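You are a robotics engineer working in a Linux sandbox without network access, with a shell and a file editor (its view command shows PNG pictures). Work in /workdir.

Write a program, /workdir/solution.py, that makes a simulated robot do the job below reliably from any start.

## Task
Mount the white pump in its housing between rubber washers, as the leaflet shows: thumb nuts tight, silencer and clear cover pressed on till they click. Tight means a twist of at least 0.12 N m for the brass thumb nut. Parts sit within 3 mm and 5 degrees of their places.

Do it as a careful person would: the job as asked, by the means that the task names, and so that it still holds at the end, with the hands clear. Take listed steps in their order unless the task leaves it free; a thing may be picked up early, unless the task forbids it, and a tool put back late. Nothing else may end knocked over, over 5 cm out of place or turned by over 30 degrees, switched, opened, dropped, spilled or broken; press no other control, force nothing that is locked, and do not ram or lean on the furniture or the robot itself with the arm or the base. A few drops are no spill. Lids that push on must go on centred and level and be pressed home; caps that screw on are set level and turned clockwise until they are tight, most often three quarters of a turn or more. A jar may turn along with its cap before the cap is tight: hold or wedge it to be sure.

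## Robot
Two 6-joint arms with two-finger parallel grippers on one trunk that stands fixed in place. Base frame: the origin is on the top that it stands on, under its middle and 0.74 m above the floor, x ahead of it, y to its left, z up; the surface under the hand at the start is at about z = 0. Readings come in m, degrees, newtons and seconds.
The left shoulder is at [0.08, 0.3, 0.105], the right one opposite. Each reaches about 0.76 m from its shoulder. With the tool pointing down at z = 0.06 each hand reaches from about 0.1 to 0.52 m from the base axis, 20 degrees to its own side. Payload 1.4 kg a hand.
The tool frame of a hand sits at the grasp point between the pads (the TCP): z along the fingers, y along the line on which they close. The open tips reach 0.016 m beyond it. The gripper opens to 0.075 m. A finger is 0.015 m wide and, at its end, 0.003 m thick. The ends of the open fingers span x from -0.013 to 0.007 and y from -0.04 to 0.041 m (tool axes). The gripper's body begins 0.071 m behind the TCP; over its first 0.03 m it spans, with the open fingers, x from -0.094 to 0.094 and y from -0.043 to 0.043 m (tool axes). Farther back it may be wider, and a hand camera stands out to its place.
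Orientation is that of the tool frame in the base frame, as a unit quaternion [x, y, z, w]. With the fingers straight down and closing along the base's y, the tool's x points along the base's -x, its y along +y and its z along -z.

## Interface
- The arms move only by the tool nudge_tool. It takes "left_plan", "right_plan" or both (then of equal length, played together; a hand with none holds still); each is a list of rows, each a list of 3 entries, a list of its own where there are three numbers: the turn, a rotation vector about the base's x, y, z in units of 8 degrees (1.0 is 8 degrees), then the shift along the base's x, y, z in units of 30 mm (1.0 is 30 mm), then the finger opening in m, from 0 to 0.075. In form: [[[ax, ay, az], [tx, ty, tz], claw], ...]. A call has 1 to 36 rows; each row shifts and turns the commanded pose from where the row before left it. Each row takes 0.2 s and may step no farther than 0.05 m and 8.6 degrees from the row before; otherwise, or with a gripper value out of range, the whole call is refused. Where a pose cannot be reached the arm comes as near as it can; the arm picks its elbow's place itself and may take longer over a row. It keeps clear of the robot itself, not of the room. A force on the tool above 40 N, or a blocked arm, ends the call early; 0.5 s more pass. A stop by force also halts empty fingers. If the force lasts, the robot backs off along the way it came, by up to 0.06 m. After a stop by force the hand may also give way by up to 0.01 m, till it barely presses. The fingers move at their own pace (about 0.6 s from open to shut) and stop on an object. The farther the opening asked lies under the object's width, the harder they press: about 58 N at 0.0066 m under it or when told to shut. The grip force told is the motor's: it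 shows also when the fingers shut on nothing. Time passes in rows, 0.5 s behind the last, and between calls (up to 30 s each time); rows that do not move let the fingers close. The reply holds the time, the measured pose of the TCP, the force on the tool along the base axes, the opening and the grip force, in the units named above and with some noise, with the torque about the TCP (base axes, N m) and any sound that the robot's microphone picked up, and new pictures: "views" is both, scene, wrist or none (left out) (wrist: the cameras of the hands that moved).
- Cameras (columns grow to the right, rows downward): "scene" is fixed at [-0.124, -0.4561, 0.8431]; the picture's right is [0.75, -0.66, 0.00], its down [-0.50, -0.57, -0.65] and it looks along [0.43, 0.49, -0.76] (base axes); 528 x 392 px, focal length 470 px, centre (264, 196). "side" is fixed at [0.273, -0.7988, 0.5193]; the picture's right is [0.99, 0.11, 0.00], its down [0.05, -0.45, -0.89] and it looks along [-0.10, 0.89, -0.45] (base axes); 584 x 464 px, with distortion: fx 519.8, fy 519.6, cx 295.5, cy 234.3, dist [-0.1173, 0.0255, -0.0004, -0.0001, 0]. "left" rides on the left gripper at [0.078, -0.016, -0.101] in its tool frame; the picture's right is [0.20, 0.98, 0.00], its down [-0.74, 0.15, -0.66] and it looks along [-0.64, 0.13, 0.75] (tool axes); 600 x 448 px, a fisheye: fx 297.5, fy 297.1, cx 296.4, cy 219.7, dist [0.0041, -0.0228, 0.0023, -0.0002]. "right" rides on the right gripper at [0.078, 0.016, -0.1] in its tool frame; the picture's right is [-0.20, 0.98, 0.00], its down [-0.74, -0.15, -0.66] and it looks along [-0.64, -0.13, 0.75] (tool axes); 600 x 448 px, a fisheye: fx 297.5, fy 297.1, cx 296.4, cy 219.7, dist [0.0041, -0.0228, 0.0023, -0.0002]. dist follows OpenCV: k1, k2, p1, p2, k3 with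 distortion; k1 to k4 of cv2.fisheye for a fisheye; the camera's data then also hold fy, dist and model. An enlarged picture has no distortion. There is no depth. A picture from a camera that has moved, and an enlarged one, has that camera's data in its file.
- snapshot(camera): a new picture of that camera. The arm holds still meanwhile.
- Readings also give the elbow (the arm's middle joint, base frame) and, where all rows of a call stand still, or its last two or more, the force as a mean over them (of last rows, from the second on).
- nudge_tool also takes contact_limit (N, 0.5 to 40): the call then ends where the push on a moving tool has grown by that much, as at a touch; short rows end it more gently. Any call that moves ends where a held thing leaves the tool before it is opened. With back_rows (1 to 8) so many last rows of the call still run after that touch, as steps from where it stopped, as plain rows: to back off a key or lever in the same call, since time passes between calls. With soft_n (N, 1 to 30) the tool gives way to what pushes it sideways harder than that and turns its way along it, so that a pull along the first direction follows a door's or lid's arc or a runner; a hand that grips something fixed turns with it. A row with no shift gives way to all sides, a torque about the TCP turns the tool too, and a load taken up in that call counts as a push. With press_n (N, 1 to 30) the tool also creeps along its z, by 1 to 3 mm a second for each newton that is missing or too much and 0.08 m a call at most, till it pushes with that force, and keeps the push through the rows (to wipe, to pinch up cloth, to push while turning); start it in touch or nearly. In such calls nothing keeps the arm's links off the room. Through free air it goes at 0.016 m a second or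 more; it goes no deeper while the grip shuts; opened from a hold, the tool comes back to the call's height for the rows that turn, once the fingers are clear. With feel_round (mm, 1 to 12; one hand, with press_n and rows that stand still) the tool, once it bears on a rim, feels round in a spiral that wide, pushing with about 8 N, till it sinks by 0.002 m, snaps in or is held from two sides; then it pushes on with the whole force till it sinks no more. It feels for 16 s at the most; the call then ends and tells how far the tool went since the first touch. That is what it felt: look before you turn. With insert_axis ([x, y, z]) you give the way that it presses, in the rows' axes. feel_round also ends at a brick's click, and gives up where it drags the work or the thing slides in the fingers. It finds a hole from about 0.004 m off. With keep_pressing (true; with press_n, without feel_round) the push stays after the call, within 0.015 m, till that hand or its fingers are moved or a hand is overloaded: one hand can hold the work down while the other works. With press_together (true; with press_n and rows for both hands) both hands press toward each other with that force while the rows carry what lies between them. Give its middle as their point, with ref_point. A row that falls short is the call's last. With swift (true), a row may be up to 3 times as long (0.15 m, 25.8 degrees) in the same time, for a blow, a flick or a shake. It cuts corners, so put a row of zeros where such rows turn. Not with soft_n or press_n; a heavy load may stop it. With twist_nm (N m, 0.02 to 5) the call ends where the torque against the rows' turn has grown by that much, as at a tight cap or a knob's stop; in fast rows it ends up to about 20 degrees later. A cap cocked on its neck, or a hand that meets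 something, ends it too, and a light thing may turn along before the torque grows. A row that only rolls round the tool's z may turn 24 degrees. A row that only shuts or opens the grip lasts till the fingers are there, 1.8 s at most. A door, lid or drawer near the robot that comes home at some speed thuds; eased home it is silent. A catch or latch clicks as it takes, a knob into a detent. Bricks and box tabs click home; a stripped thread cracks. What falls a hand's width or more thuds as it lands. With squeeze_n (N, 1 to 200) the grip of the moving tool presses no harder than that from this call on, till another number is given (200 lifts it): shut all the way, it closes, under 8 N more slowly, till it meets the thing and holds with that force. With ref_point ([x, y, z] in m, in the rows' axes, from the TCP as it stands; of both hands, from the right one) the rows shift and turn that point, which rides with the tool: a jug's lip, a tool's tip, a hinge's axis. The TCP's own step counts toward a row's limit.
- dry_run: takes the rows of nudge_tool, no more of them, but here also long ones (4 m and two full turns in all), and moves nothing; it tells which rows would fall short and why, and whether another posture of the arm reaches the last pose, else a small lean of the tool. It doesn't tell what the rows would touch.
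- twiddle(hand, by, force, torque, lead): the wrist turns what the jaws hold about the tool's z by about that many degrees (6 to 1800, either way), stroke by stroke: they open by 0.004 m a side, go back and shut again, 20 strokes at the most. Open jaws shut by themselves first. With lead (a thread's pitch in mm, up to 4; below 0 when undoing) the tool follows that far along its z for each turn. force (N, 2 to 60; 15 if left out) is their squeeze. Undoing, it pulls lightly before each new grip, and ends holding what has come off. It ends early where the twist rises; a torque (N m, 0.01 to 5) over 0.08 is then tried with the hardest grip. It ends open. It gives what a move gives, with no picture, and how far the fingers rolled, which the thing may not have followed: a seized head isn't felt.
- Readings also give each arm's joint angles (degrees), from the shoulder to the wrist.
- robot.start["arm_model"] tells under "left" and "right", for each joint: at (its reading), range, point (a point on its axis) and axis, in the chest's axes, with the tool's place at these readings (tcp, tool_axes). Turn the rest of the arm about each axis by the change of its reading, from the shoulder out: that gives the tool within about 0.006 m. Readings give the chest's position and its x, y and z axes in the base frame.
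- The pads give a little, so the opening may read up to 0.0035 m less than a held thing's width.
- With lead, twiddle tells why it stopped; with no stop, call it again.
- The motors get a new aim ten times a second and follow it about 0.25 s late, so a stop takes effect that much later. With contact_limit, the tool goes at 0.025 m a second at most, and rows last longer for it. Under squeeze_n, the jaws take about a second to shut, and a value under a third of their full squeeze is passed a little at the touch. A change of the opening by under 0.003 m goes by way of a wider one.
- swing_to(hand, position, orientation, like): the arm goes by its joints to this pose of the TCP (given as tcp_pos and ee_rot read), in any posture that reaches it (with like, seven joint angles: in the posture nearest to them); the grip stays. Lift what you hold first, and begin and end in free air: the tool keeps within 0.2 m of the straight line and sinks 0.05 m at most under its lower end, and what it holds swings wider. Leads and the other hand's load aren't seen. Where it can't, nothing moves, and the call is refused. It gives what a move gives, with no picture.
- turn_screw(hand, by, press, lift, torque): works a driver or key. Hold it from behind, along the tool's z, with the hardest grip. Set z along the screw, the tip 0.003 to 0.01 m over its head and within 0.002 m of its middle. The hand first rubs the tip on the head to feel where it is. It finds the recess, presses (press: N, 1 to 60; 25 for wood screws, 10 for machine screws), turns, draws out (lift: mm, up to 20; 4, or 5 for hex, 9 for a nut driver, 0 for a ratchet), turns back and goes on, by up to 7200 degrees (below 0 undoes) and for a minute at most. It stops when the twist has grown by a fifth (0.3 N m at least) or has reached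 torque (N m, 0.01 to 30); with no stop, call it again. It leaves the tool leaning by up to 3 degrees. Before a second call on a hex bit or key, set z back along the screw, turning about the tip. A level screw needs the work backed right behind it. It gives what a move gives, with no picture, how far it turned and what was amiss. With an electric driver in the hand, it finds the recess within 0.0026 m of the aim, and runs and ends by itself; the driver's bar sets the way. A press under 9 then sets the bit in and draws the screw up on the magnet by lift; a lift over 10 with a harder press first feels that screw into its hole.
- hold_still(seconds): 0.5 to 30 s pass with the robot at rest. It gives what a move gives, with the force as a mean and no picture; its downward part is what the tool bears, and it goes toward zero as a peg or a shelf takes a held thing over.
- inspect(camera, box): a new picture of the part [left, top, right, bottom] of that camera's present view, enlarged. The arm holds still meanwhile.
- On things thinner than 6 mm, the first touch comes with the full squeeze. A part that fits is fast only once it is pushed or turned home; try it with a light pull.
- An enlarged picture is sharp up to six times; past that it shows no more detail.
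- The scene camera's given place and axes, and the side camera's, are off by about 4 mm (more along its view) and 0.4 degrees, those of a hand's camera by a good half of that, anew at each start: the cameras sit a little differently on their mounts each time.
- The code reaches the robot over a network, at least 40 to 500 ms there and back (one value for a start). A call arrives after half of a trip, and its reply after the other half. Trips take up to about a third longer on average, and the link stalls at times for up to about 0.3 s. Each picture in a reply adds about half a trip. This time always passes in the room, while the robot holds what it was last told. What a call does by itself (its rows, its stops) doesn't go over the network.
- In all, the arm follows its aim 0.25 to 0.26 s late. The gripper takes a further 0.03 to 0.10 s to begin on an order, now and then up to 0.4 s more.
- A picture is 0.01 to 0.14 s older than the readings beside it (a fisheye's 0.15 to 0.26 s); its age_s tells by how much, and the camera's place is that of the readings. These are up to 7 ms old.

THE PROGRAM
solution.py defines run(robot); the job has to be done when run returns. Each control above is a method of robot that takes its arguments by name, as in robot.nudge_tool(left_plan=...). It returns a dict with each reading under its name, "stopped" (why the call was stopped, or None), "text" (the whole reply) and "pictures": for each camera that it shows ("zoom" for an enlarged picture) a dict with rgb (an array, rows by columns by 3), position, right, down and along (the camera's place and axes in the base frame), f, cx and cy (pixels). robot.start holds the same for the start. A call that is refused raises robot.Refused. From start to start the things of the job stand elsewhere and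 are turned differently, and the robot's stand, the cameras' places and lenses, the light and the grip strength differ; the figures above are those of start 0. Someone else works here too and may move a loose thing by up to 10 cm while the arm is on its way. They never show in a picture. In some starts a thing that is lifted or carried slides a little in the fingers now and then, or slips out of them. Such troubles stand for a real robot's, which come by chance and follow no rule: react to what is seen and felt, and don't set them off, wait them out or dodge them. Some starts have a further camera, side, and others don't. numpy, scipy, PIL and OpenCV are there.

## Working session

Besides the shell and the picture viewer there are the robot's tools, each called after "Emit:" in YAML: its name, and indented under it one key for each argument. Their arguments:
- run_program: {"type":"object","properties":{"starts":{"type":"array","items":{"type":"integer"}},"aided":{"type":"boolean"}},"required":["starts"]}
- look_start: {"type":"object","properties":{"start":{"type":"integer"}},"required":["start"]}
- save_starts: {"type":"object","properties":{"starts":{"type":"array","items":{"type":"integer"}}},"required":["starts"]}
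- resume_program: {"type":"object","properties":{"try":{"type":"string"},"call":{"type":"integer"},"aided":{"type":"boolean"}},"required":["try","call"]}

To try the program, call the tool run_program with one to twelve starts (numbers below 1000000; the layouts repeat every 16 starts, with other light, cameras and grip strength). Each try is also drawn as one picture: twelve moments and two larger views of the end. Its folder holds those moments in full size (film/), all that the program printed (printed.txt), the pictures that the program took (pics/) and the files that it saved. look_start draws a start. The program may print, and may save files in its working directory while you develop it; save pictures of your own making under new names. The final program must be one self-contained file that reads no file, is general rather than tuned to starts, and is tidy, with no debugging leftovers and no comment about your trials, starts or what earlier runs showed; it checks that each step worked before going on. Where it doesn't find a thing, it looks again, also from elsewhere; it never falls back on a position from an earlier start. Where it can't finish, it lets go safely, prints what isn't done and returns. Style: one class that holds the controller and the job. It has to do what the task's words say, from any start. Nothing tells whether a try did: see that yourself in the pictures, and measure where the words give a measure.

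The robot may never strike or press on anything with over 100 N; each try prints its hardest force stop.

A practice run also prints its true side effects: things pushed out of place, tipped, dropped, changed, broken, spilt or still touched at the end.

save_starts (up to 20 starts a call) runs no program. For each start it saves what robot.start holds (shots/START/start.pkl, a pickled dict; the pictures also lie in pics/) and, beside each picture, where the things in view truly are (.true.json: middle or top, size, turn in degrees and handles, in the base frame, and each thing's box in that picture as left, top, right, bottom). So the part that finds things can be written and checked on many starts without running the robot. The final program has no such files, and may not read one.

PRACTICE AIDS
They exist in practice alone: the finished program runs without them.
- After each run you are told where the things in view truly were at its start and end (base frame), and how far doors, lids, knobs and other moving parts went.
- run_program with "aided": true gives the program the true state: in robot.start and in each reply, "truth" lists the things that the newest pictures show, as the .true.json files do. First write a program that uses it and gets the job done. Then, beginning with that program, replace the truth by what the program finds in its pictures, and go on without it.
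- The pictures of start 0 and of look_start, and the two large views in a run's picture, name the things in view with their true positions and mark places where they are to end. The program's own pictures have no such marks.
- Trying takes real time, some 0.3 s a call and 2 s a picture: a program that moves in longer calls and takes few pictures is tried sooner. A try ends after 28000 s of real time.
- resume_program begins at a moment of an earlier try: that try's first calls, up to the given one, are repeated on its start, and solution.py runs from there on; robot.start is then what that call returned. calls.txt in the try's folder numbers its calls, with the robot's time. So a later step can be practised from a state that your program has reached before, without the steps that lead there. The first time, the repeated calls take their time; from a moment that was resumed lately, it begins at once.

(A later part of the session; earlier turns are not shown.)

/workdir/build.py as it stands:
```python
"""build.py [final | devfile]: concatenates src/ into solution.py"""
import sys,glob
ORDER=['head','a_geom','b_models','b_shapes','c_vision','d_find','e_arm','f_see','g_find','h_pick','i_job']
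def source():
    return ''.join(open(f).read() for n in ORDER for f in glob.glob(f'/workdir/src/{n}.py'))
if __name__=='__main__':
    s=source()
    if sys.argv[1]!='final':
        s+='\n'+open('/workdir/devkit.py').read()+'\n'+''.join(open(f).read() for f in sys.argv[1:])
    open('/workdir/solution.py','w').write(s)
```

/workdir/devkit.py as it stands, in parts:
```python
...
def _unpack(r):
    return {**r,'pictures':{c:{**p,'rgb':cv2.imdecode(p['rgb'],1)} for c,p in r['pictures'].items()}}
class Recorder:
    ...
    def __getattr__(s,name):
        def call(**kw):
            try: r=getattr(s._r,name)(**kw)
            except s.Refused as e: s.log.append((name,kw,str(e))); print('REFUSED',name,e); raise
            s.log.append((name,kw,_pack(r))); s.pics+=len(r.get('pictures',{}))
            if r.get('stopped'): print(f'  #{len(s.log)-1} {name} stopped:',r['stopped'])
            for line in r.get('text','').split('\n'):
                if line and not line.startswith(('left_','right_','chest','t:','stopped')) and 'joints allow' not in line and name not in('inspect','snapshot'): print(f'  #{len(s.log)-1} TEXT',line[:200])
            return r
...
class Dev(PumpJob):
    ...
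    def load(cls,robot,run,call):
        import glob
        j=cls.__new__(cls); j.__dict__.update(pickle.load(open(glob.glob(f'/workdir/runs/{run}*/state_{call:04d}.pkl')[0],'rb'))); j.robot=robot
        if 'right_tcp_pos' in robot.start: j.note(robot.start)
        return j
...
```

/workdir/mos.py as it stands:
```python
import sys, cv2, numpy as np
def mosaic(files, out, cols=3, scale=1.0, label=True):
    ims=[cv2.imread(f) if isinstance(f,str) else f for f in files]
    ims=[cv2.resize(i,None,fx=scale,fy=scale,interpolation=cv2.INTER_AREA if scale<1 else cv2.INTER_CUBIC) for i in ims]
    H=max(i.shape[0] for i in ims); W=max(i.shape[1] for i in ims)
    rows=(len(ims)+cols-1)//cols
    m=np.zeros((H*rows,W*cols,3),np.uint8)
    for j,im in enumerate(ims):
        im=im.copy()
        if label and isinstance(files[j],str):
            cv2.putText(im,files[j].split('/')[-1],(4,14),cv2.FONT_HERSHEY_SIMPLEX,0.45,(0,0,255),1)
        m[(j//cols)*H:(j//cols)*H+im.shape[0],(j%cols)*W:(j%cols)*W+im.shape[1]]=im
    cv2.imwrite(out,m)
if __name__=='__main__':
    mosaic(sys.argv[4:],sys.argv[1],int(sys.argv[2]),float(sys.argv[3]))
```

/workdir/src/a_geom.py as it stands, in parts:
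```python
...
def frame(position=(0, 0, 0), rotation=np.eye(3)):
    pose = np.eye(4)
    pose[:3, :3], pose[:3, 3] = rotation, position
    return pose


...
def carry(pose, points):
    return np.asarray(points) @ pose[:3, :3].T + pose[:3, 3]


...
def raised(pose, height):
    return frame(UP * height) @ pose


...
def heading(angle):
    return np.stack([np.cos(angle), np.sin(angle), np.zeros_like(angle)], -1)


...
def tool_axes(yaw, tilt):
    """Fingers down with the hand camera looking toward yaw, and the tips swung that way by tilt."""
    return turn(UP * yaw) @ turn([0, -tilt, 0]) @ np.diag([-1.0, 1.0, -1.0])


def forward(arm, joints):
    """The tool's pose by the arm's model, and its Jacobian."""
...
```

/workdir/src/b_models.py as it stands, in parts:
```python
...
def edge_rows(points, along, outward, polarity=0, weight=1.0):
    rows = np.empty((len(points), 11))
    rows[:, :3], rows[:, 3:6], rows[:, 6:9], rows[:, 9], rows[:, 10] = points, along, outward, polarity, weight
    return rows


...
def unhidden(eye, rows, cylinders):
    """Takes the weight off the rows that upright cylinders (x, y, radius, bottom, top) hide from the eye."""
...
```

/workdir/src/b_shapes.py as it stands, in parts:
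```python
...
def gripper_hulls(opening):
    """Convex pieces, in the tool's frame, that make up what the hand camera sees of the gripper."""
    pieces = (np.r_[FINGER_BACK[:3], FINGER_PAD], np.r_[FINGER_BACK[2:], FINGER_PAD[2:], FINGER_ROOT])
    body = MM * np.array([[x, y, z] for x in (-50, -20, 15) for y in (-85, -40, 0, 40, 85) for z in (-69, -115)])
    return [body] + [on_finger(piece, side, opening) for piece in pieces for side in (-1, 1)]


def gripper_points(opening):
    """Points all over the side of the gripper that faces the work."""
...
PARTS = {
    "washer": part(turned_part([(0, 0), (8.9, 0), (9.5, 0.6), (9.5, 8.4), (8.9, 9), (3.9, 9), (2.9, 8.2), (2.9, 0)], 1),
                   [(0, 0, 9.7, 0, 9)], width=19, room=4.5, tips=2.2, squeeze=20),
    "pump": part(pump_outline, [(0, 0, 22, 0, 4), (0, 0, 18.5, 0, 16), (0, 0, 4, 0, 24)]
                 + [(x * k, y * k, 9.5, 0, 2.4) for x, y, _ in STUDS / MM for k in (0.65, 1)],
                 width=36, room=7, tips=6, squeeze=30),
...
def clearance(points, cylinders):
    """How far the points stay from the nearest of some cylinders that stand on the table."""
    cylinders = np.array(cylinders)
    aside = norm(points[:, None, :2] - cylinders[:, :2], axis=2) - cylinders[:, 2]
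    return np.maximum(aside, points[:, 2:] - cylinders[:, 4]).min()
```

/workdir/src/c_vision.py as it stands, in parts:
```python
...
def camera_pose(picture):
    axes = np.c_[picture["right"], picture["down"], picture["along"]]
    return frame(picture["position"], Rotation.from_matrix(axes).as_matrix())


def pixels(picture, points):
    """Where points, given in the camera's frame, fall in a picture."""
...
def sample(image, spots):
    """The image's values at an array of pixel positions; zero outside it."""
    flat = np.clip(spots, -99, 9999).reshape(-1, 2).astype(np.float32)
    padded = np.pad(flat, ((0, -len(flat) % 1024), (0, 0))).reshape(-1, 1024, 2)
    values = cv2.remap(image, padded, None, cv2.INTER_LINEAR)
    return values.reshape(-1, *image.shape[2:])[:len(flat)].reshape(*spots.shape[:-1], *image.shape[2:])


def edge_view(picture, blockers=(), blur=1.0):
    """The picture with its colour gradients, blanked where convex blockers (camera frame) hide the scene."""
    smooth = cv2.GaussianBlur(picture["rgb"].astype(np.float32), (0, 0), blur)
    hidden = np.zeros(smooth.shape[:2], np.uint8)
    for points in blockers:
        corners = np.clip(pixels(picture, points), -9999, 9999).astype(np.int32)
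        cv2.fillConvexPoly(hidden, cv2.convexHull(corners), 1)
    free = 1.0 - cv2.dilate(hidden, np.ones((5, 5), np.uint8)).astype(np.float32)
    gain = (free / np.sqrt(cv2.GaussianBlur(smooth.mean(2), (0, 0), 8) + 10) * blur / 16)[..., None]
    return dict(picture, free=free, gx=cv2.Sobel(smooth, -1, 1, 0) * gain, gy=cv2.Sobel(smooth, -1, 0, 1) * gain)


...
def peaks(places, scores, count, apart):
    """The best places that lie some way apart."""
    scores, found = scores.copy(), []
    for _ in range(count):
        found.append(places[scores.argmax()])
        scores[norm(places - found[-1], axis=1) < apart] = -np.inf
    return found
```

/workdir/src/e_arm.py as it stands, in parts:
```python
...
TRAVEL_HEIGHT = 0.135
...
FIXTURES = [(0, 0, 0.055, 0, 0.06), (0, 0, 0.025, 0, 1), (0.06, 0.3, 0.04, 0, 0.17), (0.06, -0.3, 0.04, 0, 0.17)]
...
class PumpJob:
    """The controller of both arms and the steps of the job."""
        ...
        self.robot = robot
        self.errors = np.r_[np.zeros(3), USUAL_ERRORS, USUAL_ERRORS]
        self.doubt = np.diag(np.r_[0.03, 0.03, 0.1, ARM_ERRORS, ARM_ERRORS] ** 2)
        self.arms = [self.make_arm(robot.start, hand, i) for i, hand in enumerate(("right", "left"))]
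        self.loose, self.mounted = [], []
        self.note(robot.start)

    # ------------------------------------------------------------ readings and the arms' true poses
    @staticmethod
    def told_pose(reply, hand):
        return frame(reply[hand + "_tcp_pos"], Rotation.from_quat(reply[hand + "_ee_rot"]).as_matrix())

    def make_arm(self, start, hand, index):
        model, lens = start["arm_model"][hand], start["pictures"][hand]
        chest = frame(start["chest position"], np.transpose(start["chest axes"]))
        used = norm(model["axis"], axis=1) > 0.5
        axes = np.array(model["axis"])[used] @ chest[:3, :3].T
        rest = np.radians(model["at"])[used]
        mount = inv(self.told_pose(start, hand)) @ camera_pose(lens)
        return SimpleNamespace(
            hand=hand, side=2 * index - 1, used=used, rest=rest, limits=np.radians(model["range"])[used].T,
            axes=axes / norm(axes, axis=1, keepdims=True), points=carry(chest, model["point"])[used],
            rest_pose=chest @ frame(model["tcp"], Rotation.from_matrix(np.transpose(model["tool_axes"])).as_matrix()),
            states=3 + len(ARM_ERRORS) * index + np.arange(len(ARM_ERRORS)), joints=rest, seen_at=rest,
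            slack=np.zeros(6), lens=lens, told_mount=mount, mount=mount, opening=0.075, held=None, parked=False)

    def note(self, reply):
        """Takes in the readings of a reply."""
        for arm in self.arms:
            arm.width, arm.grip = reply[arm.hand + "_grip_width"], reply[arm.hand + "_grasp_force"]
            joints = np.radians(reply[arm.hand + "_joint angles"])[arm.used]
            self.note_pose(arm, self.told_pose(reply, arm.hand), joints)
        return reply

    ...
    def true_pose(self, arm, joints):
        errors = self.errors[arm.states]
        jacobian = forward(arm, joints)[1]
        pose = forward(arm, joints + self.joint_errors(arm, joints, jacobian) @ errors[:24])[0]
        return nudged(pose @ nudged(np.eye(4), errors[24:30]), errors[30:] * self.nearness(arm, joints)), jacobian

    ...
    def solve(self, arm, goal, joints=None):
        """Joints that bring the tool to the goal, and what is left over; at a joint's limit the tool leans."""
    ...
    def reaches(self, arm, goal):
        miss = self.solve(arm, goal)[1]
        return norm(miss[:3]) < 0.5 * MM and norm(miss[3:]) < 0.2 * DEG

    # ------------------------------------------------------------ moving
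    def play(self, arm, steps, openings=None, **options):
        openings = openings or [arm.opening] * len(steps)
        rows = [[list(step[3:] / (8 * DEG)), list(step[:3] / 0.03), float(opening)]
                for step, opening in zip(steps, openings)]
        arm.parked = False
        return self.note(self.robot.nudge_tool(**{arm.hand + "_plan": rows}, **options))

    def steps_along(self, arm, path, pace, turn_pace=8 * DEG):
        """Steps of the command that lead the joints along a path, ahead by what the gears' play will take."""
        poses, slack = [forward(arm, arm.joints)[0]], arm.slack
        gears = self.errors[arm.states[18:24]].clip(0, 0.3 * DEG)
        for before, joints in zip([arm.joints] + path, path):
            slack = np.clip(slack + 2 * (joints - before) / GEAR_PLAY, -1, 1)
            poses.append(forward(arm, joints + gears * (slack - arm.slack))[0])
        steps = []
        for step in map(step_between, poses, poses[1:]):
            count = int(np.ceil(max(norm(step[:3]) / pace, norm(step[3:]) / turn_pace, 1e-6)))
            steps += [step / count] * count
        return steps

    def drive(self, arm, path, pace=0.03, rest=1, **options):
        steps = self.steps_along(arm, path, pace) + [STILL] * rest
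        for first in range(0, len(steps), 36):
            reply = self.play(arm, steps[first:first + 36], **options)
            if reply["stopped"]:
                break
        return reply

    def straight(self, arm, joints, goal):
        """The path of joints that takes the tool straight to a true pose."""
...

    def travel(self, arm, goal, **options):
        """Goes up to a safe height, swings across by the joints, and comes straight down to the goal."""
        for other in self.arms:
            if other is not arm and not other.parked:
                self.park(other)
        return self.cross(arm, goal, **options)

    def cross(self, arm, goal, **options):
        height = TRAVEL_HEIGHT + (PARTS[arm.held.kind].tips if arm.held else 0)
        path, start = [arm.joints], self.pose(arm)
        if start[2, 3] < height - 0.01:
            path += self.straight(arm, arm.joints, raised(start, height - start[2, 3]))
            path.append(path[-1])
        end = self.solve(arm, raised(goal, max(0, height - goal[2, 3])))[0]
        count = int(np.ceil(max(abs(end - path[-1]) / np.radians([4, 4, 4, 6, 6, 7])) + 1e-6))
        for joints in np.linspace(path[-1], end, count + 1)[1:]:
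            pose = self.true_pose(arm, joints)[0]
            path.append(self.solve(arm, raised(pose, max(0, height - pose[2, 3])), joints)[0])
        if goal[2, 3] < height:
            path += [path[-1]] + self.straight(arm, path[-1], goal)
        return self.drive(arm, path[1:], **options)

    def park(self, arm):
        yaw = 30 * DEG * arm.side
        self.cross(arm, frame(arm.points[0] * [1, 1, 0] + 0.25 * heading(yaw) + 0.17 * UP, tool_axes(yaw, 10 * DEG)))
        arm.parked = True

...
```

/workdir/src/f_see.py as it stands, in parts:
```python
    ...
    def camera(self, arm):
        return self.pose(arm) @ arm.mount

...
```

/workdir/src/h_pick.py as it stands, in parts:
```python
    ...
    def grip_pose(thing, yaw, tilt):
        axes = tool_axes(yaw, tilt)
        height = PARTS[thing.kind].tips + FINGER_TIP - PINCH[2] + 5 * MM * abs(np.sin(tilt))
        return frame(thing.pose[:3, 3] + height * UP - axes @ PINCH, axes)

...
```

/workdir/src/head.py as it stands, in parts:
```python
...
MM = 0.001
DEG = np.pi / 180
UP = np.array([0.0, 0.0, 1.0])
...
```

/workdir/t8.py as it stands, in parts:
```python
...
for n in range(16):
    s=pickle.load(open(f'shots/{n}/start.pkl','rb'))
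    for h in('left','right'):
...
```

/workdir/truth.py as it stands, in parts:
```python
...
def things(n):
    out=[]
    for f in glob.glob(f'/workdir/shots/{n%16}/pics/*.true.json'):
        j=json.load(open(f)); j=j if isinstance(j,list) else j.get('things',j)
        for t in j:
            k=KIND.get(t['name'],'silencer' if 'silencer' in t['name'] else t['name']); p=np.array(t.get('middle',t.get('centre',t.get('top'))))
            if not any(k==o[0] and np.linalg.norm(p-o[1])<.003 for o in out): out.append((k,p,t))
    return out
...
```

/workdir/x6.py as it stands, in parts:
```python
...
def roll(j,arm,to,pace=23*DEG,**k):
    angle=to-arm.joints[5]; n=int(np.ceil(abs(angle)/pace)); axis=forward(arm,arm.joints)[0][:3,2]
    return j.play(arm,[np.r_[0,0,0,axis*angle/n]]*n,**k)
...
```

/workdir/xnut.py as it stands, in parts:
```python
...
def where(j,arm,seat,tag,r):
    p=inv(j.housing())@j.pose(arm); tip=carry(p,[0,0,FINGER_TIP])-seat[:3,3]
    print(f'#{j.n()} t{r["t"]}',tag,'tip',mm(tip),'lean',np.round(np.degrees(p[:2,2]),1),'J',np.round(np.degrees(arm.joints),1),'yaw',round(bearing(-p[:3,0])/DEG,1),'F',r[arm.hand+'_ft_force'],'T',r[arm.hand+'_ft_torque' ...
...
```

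View /workdir/tmp/m.png

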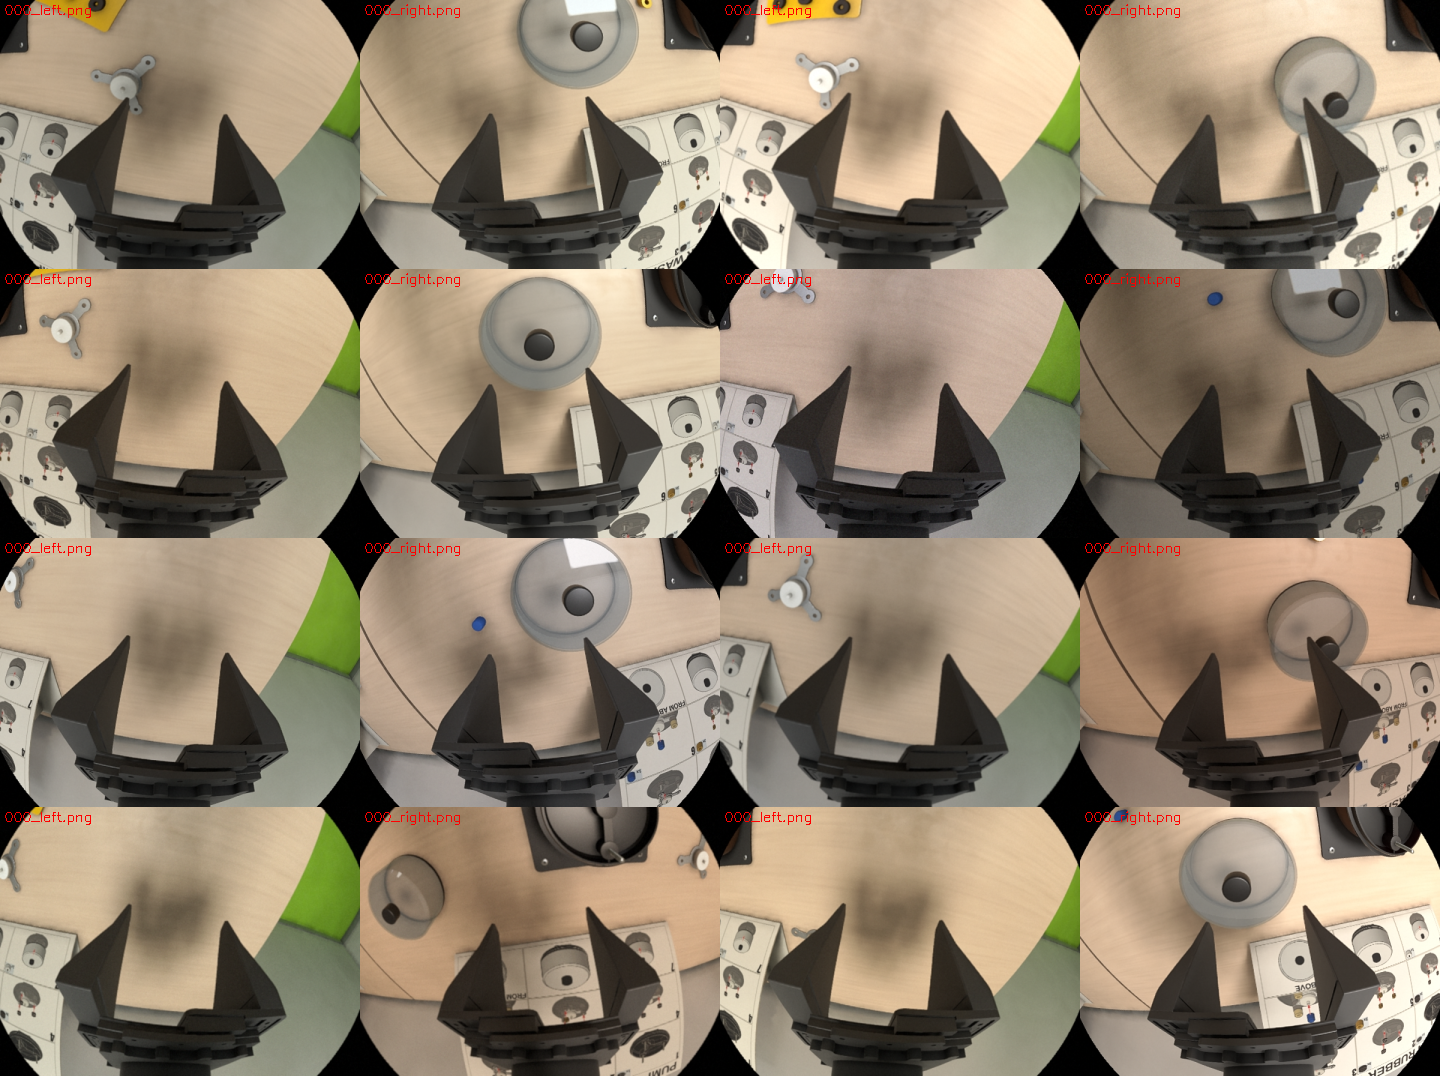

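```bash
cd /workdir && python - <<'EOF'
p='src/e_arm.py'; s=open(p).read()
a=s.index("    def cross(self"); b=s.index("    def park(self")
s=s[:a]+'''    def route(self, arm, goal):
        """The path up to a safe height, across by the joints, and straight down to the goal."""
        height = TRAVEL_HEIGHT + (PARTS[arm.held.kind].tips if arm.held else 0)
        path, start = [arm.joints], self.pose(arm)
        if start[2, 3] < height - 0.01:
            path += self.straight(arm, arm.joints, raised(start, height - start[2, 3]))
            path.append(path[-1])
        end = self.solve(arm, raised(goal, max(0, height - goal[2, 3])))[0]
        count = int(np.ceil(max(abs(end - path[-1]) / np.radians([4, 4, 4, 6, 6, 7])) + 1e-6))
        for joints in np.linspace(path[-1], end, count + 1)[1:]:
            pose = self.true_pose(arm, joints)[0]
            path.append(self.solve(arm, raised(pose, max(0, height - pose[2, 3])), joints)[0])
        if goal[2, 3] < height:
            path += [path[-1]] + self.straight(arm, path[-1], goal)
        return path[1:]

    def meets_robot(self, arm, goal):
        """Asks whether the arm would meet the robot itself on its way to a pose."""
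        path = self.route(arm, goal)
        poses = [forward(arm, joints)[0] for joints in [arm.joints] + path[::-1][::1 + len(path) // 12][::-1]]
        steps = list(map(step_between, poses, poses[1:]))
        return "would meet" in self.robot.dry_run(**self.plan(arm, steps))["text"]

    def give_way(self, arm):
        for other in self.arms:
            if other is not arm and not other.parked:
                self.park(other)

    def travel(self, arm, goal, **options):
        self.give_way(arm)
        return self.drive(arm, self.route(arm, goal), **options)

'''+s[b:]
a=s.index("    def travel(self"); b=s.index("    def route(self"); s=s[:a]+s[b:]
s=s.replace("""        self.cross(arm, frame(arm.points[0] * [1, 1, 0] + 0.25 * heading(yaw) + 0.17 * UP, tool_axes(yaw, 10 * DEG)))
""","""        place = arm.points[0] * [1, 1, 0] + 0.25 * heading(yaw) + 0.17 * UP
        self.drive(arm, self.route(arm, frame(place, tool_axes(yaw, 10 * DEG))))
""")
a=s.index("    def play(self"); b=s.index("    def steps_along(self")
s=s[:a]+'''    @staticmethod
    def plan(arm, steps, openings=None):
        return {arm.hand + "_plan": [[list(step[3:] / (8 * DEG)), list(step[:3] / 0.03), float(opening)]
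                                     for step, opening in zip(steps, openings or [arm.opening] * len(steps))]}

    def play(self, arm, steps, openings=None, **options):
        arm.parked = False
        return self.note(self.robot.nudge_tool(**self.plan(arm, steps, openings), **options))

'''+s[b:]
open(p,'w').write(s)
EOF
cat > x9.py <<'EOF'
def main(robot):
    j=Dev(robot); arm=j.arms[0]; j.errors[3:]=0; j.park(j.arms[1]); arm.opening=.028; j.travel(arm,frame([.28,-.2,.14],tool_axes(.4,0))); out=[]
    for b in (-60,0,60,100):
        for sw in (-105,-60,0,60,105):
            for tilt in (0,-16):
                lo,hi=.06,.22
                def test(r):
                    t=SimpleNamespace(kind='nut',pose=frame(arm.points[0]*[1,1,0]+r*heading(np.array(b*DEG)))); g=j.grip_pose(t,(b+sw)*DEG,tilt*DEG)
                    return j.meets_robot(arm,g),g
                for k in range(5):
                    m=(lo+hi)/2
                    if test(m)[0]: lo=m
                    else: hi=m
                t=SimpleNamespace(kind='nut',pose=frame(arm.points[0]*[1,1,0]+hi*heading(np.array(b*DEG)))); g=j.grip_pose(t,(b+sw)*DEG,tilt*DEG)
                print(b,sw,tilt,'rmin',round(hi*1000),'reach',j.reaches(arm,g),'clear',round(1000*clearance(carry(g,gripper_points(.028)),FIXTURES)))
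    print(robot.log[-1][2]['text'][:300])
EOF
python build.py x9.py; python - <<'EOF'
import pickle
L=pickle.load(open('/workdir/runs/016_start0/log.pkl','rb')); print({k:v for k,v in L[138][2].items() if k not in('text','pictures','truth') and 'left' not in k})
EOF
```

```text
{'stopped': None, 't': 888.0, 'right_tcp_pos': [0.3241, -0.0236, 0.1114], 'right_ee_rot': [0.366, 0.9, 0.09, -0.22], 'right_ft_force': [1.4, 1.1, 1.2], 'right_mean force': [3.98, 1.57, 2.27], 'right_ft_torque': [-0.06, -0.01, 0.02], 'right_grip_width': 0.015, 'right_grasp_force': 27.5, 'right_joint angles': [29.4, 31.2, 0.0, 76.8, 80.1, 63.7, 71.9], 'right_elbow': [0.1971, -0.223, 0.3311], "right joints allow a turn about the tool's z of": [40.0, -200.0], 'chest position': [-0.0001, -0.0001, 0.105], 'chest axes': [[1.0, 0.0, 0.0], [0.0, 1.0, 0.0], [0.0, 0.0, 1.0]], 'heard': 'snap'}
```

Emit:
run_program:
  starts: [3]
  aided: true

```text
start 3: the program ran to its end; ended at 39 s after 202 calls; force stops 0; side effects: none; picture: runs/017_start3/film.png
truly, at the start (base frame, m): thick rubber washer middle [0.228, 0.25, 0.01], turned -110.0 degrees; thick rubber washer middle [0.213, 0.21, 0.01], turned -110.0 degrees; thick rubber washer middle [0.198, 0.171, 0.01], turned -110.0 degrees; thick rubber washer middle [0.267, 0.235, 0.01], turned -110.0 degrees; thick rubber washer middle [0.252, 0.196, 0.01], turned -110.0 degrees; thick rubber washer middle [0.238, 0.156, 0.01], turned -110.0 degrees; white pump middle [0.414, 0.151, 0.012], turned 159.0 degrees; brass thumb nut middle [0.276, -0.169, 0.006], turned -106.0 degrees; brass thumb nut middle [0.119, -0.171, 0.006], turned -55.0 degrees; brass thumb nut middle [0.195, -0.22, 0.006], turned -107.0 degrees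; blue silencer middle [0.144, -0.337, 0.008], turned -113.0 degrees; clear pump cover middle [0.435, -0.214, 0.036], turned -89.0 degrees; yellow washer carrier middle [0.233, 0.203, 0.006], turned -110.0 degrees; black pump housing middle [0.32, -0.02, 0.056], turned -90.0 degrees; leaflet middle [0.619, -0.041, 0.133], turned -90.0 degrees
truly, at the end (base frame, m): thick rubber washer middle [0.228, 0.25, 0.01], turned -110.0 degrees; thick rubber washer middle [0.213, 0.21, 0.01], turned -110.0 degrees; thick rubber washer middle [0.198, 0.171, 0.01], turned -110.0 degrees; thick rubber washer middle [0.267, 0.235, 0.01], turned -110.0 degrees; thick rubber washer middle [0.252, 0.196, 0.01], turned -110.0 degrees; thick rubber washer middle [0.238, 0.156, 0.01], turned -110.0 degrees; white pump middle [0.414, 0.151, 0.012], turned 159.0 degrees; brass thumb nut middle [0.276, -0.169, 0.006], turned -106.0 degrees; brass thumb nut middle [0.119, -0.171, 0.006], turned -55.0 degrees; brass thumb nut middle [0.195, -0.22, 0.006], turned -107.0 degrees; blue silencer middle [0.144, -0.337, 0.008], turned -113.0 degrees; clear pump cover middle [0.435, -0.214, 0.036], turned -89.0 degrees; black pump housing middle [0.32, -0.02, 0.056], turned -90.0 degrees; yellow washer carrier middle [0.233, 0.203, 0.006], turned -110.0 degrees; leaflet middle [0.619, -0.041, 0.133], turned -90.0 degrees
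uld fall short: row 10 (row 10: the arm would meet the robot's body; short by 0.056 m and 0.0 degrees; no clear posture reaches the last pose from here)
  #186 TEXT right hand would fall short: row 10 (row 10: the arm would meet the robot's body; short by 0.029 m and 0.0 degrees; no clear posture reaches the last pose from here; it does with the tool turned by [-
  #187 TEXT right hand would fall short: row 10 (row 10: the arm would meet the robot's body; short by 0.004 m and 0.0 degrees; no clear posture reaches the last pose from here; it does with the tool turned by [6
100 60 0 rmin 140 reach True clear 2
  #188 TEXT right hand would fall short: row 8, 9, 10, 11 (row 8: the arm would meet the robot's body; short by 0.013 m and 9.0 degrees; another posture of the arm reaches the last pose)
  #189 TEXT right hand would fall short: row 7, 8, 9, 10 (row 7: the arm would meet the robot's body; short by 0.011 m and 6.0 degrees; another posture of the arm reaches the last pose)
  #190 TEXT right hand would fall short: row 7, 8, 9, 10 (row 7: the arm would meet the robot's body; short by 0.009 m and 4.0 degrees; no clear posture reaches the last pose from here; it does with the tool turn
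  #191 TEXT right hand would fall short: row 7, 8, 9, 10 (row 7: the arm would meet the robot's body; short by 0.009 m and 4.0 degrees; no clear posture reaches the last pose from here; it does with the tool turn
  #192 TEXT right hand would fall short: row 7, 8, 9, 10 (row 7: the arm would meet the robot's body; short by 0.012 m and 6.0 degrees; no clear posture reaches the last pose from here; it does with the tool turn
100 60 -16 rmin 220 reach True clear -17
  #193 TEXT right hand would fall short: row 10 (row 10: the arm would meet the robot's body; short by 0.012 m and 0.0 degrees; no clear posture reaches the last pose from here; it does with the tool turned by [-
  #194 TEXT every row is in reach
  #195 TEXT every row is in reach
  #196 TEXT every row is in reach
  #197 TEXT every row is in reach
100 105 0 rmin 145 reach True clear 15
  #198 TEXT right hand would fall short: row 12 (row 12: the arm would meet the robot's body; short by 0.014 m and 0.0 degrees; no clear posture reaches the last pose from here; it does with the tool turned by [-
  #199 TEXT every row is in reach
  #200 TEXT every row is in reach
  #201 TEXT every row is in reach
  #202 TEXT every row is in reach
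100 105 -16 rmin 145 reach True clear 14
every row is in reach
calls 203 pics 0 real 83 cpu 9
```

```bash
cd /workdir && grep rmin runs/017_start3/printed.txt | paste - - ; python - <<'EOF'
p='/workdir/devkit.py'; s=open(p).read()
s=s.replace("name not in('inspect','snapshot')","name not in('inspect','snapshot') and 'every row' not in line").replace("line[:200]","line[:150]")
open(p,'w').write(s)
EOF
```

```text
-60 -105 0 rmin 150 reach True clear 20	-60 -105 -16 rmin 150 reach True clear 19
-60 -60 0 rmin 130 reach True clear -8	-60 -60 -16 rmin 130 reach True clear 10
-60 0 0 rmin 165 reach True clear 31	-60 0 -16 rmin 130 reach True clear 23
-60 60 0 rmin 110 reach True clear -28	-60 60 -16 rmin 105 reach True clear -9
-60 105 0 rmin 130 reach True clear 1	-60 105 -16 rmin 125 reach True clear -5
0 -105 0 rmin 120 reach True clear -9	0 -105 -16 rmin 120 reach True clear -9
0 -60 0 rmin 110 reach True clear -28	0 -60 -16 rmin 95 reach True clear -14
0 0 0 rmin 170 reach True clear 36	0 0 -16 rmin 130 reach True clear 23
0 60 0 rmin 110 reach True clear -28	0 60 -16 rmin 105 reach True clear -10
0 105 0 rmin 120 reach True clear -9	0 105 -16 rmin 115 reach True clear -14
60 -105 0 rmin 135 reach True clear 6	60 -105 -16 rmin 125 reach True clear -5
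60 -60 0 rmin 110 reach True clear -28	60 -60 -16 rmin 110 reach True clear -6
60 0 0 rmin 170 reach True clear 36	60 0 -16 rmin 130 reach True clear 22
60 60 0 rmin 130 reach True clear -8	60 60 -16 rmin 130 reach True clear 10
60 105 0 rmin 150 reach True clear 19	60 105 -16 rmin 155 reach True clear 24
100 -105 0 rmin 150 reach True clear 19	100 -105 -16 rmin 155 reach True clear 24
100 -60 0 rmin 145 reach True clear 7	100 -60 -16 rmin 140 reach True clear 15
100 0 0 rmin 220 reach True clear -14	100 0 -16 rmin 220 reach True clear -17
100 60 0 rmin 140 reach True clear 2	100 60 -16 rmin 220 reach True clear -17
100 105 0 rmin 145 reach True clear 15	100 105 -16 rmin 145 reach True clear 14
```

```bash
cd /workdir && cat > src/d_find.py <<'EOF'


# ---------------------------------------------------------------- finding things by their colour
MAP_PITCH = 2 * MM
TABLE = np.stack(np.meshgrid(np.arange(0.04, 0.65, MAP_PITCH), np.arange(-0.65, 0.45, MAP_PITCH), 0.0), -1)[:, :, 0]
PATCHES = TABLE[20:-15:10, 25:-30:10].reshape(-1, 3)

# For each kind: the height and radius of its spot, the colour feature that marks it, and its least contrast.
LOOKS = {"nut": (7 * MM, 9 * MM, "warm", 0.2), "silencer": (8 * MM, 9 * MM, "cold", 0.35),
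         "washer": (9 * MM, 9 * MM, "dark", 0.4), "cover": (32 * MM, 50 * MM, "grey", 0.25),
         "pump": (10 * MM, 17 * MM, "grey", 0.25), "housing": (25 * MM, 65 * MM, "dark", 0.5)}


def free_field(picture, blockers, margin):
    """1 where the picture shows the scene, at least margin pixels from its border and from convex blockers."""
    hidden = np.zeros(picture["rgb"].shape[:2], np.uint8)
    for points in blockers:
        corners = np.clip(pixels(picture, points), -9999, 9999).astype(np.int32)
        cv2.fillConvexPoly(hidden, cv2.convexHull(corners), 1)
    hidden[[0, -1]] = hidden[:, [0, -1]] = 1
    return 1.0 - cv2.dilate(hidden, np.ones((2 * margin + 1,) * 2, np.uint8)).astype(np.float32)


def in_sight(picture, free, camera, points, cylinders, steepness):
    """Which points a camera sees from within an angle of the vertical, and their pixels."""
    local, rays = carry(inv(camera), points), camera[:3, 3] - points
    spots, length = pixels(picture, local), norm(rays, axis=1)
    seen = (sample(free, spots) > 0.9) & (rays[:, 2] > length * np.cos(steepness)) & (local[:, 2] > 0.5 * length)
    seen[seen] = unhidden(camera[:3, 3], edge_rows(points[seen], UP, UP), cylinders)[:, 10] > 0
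    return seen, spots


def colour_features(colours, seen):
    """Features of colours, each measured against the table's own colour."""
    logs = np.log(colours + 6.0)
    warm, light = logs[..., 0] - logs[..., 2], logs.mean(-1)
    tone = np.median(warm[seen])
    dark = np.median(light[seen]) - light
    return {"warm": warm - tone, "cold": tone - warm, "dark": dark,
            "grey": np.clip((tone - warm) / 0.2, 0, 1) * np.clip((1.3 - dark) / 0.4, 0, 1)}


def spot_contrast(feature, seen, radius):
    """How much a feature in a round spot stands out against all but two of twelve places around it."""
    size, weight = radius / MAP_PITCH, seen.astype(np.float32)
    share = cv2.GaussianBlur(weight, (0, 0), 0.45 * size)
    core = cv2.GaussianBlur(feature.astype(np.float32) * weight, (0, 0), 0.45 * size) / (share + 1e-6)
    known = np.where(share > 0.3, core, -np.inf)
    ways = np.rint(2.1 * size * heading(np.radians(np.arange(0, 360, 30)))[:, :2]).astype(int)
    around = np.sort([np.roll(known, way, (0, 1)) for way in ways], axis=0)
    return np.where((share > 0.7) & np.isfinite(around[-6]), core - around[-3], 0)


def likely_places(picture, free, camera, cylinders, kind):
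    """The places on the table, best first, where a picture's colours suggest a thing of a kind."""
    height, radius, feature, least = LOOKS[kind]
    seen, spots = in_sight(picture, free, camera, TABLE.reshape(-1, 3) + height * UP, cylinders, 62 * DEG)
    seen, colours = seen.reshape(TABLE.shape[:2]), sample(picture["rgb"], spots).reshape(TABLE.shape)
    if not seen.any():
        return []
    contrast = spot_contrast(colour_features(colours, seen)[feature], seen, radius)
    strong = contrast > least
    return peaks(TABLE[strong], contrast[strong], 8, 1.7 * radius)
EOF
python - <<'EOF'
p='/workdir/src/c_vision.py'; s=open(p).read()
s=s.replace('''    hidden = np.zeros(smooth.shape[:2], np.uint8)
    for points in blockers:
        corners = np.clip(pixels(picture, points), -9999, 9999).astype(np.int32)
        cv2.fillConvexPoly(hidden, cv2.convexHull(corners), 1)
    free = 1.0 - cv2.dilate(hidden, np.ones((5, 5), np.uint8)).astype(np.float32)
''','''    free = free_field(picture, blockers, 2)
''')
d=open('/workdir/src/d_find.py').read(); a=d.index("def free_field"); b=d.index("def in_sight")
s=s.replace("def edge_view(",d[a:b]+"def edge_view("); open('/workdir/src/d_find.py','w').write(d[:a]+d[b:])
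s=s.replace('''    scores, found = scores.copy(), []
    for _ in range(count):
        found.append(places[scores.argmax()])
        scores[norm(places - found[-1], axis=1) < apart] = -np.inf
    return found''','''    found = []
    while len(places) and len(found) < count:
        found.append(places[scores.argmax()])
        others = norm(places - found[-1], axis=1) >= apart
        places, scores = places[others], scores[others]
    return found''')
open(p,'w').write(s)
EOF
cat > t12.py <<'EOF'
import pickle,sys,time,glob,build,truth
exec(build.source()); exec(open('devkit.py').read())
def cases():
    for n in (3,13):
        for name,kw,r in pickle.load(open(f'runs/008_start{n}/log.pkl','rb')):
            if isinstance(r,dict) and 'camera' in r: yield n,list(_unpack(r)['pictures'].values())[0],r['camera'],r['blockers']
    for n in range(16):
        s=pickle.load(open(f'shots/{n}/start.pkl','rb'))
        for h in('left','right'):
            p=s['pictures'][h]; m=inv(PumpJob.told_pose(s,h))@camera_pose(p)
            yield n,p,camera_pose(p),[carry(inv(m),x) for x in gripper_hulls(.075)]
stats={k:[[],[],0] for k in LOOKS}; ims=[]
_sc=spot_contrast
def spot_contrast(*a):
    global C; C=_sc(*a); return C
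for n,p,cam,bl in cases():
    T=truth.things(n); H=[q for k,q,t in T if k=='housing'][0]; free=free_field(p,bl,6); im=p['rgb'][:,:,::-1].copy(); t0=time.time()
    for kind in LOOKS:
        cyl=FIXTURES+([] if kind=='housing' else [(H[0],H[1],.1,0,.01),(H[0],H[1],.075,0,.07)])
        L=likely_places(p,free,cam,cyl,kind); P=np.array([q*[1,1,0] for k,q,t in T if k==kind])
        for q in L:
            c=C.ravel()[norm(TABLE.reshape(-1,3)-q,axis=1).argmin()]; ok=norm(P-q,axis=1).min()<.04
            stats[kind][ok].append(round(float(c),2)); u=pixels(p,carry(inv(cam),q+UP*LOOKS[kind][0])).astype(int)
            cv2.circle(im,tuple(u),10,(0,255,0) if ok else (0,0,255),1); cv2.putText(im,f'{kind[0]}{c:.1f}',tuple(u+[10,0]),0,.5,(0,160,0) if ok else (0,0,255),2)
        vis=in_sight(p,free_field(p,bl,25),cam,P+UP*LOOKS[kind][0],cyl,50*DEG)[0]
        for q in P[vis]:
            if not L or norm(np.array(L)-q,axis=1).min()>.04: stats[kind][2]+=1; print('miss',len(ims),n,kind,q)
    ims.append(im)
print(time.time()-t0)
for k,(f,t,m) in stats.items(): print(k,'true',sorted(t)[:14],len(t),'false',sorted(f)[::-1][:14],len(f),'missed',m)
import mos; mos.mosaic(ims[:16],'tmp/m.png',4,.62); mos.mosaic(ims[16:32],'tmp/m2.png',4,.62)
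EOF
python t12.py
```

```text
Traceback (most recent call last):
  File "/workdir/t12.py", line 23, in <module>
    stats[kind][ok].append(round(float(c),2)); u=pixels(p,carry(inv(cam),q+UP*LOOKS[kind][0])).astype(int)
    ~~~~~~~~~~~^^^^
TypeError: list indices must be integers or slices, not numpy.bool
```

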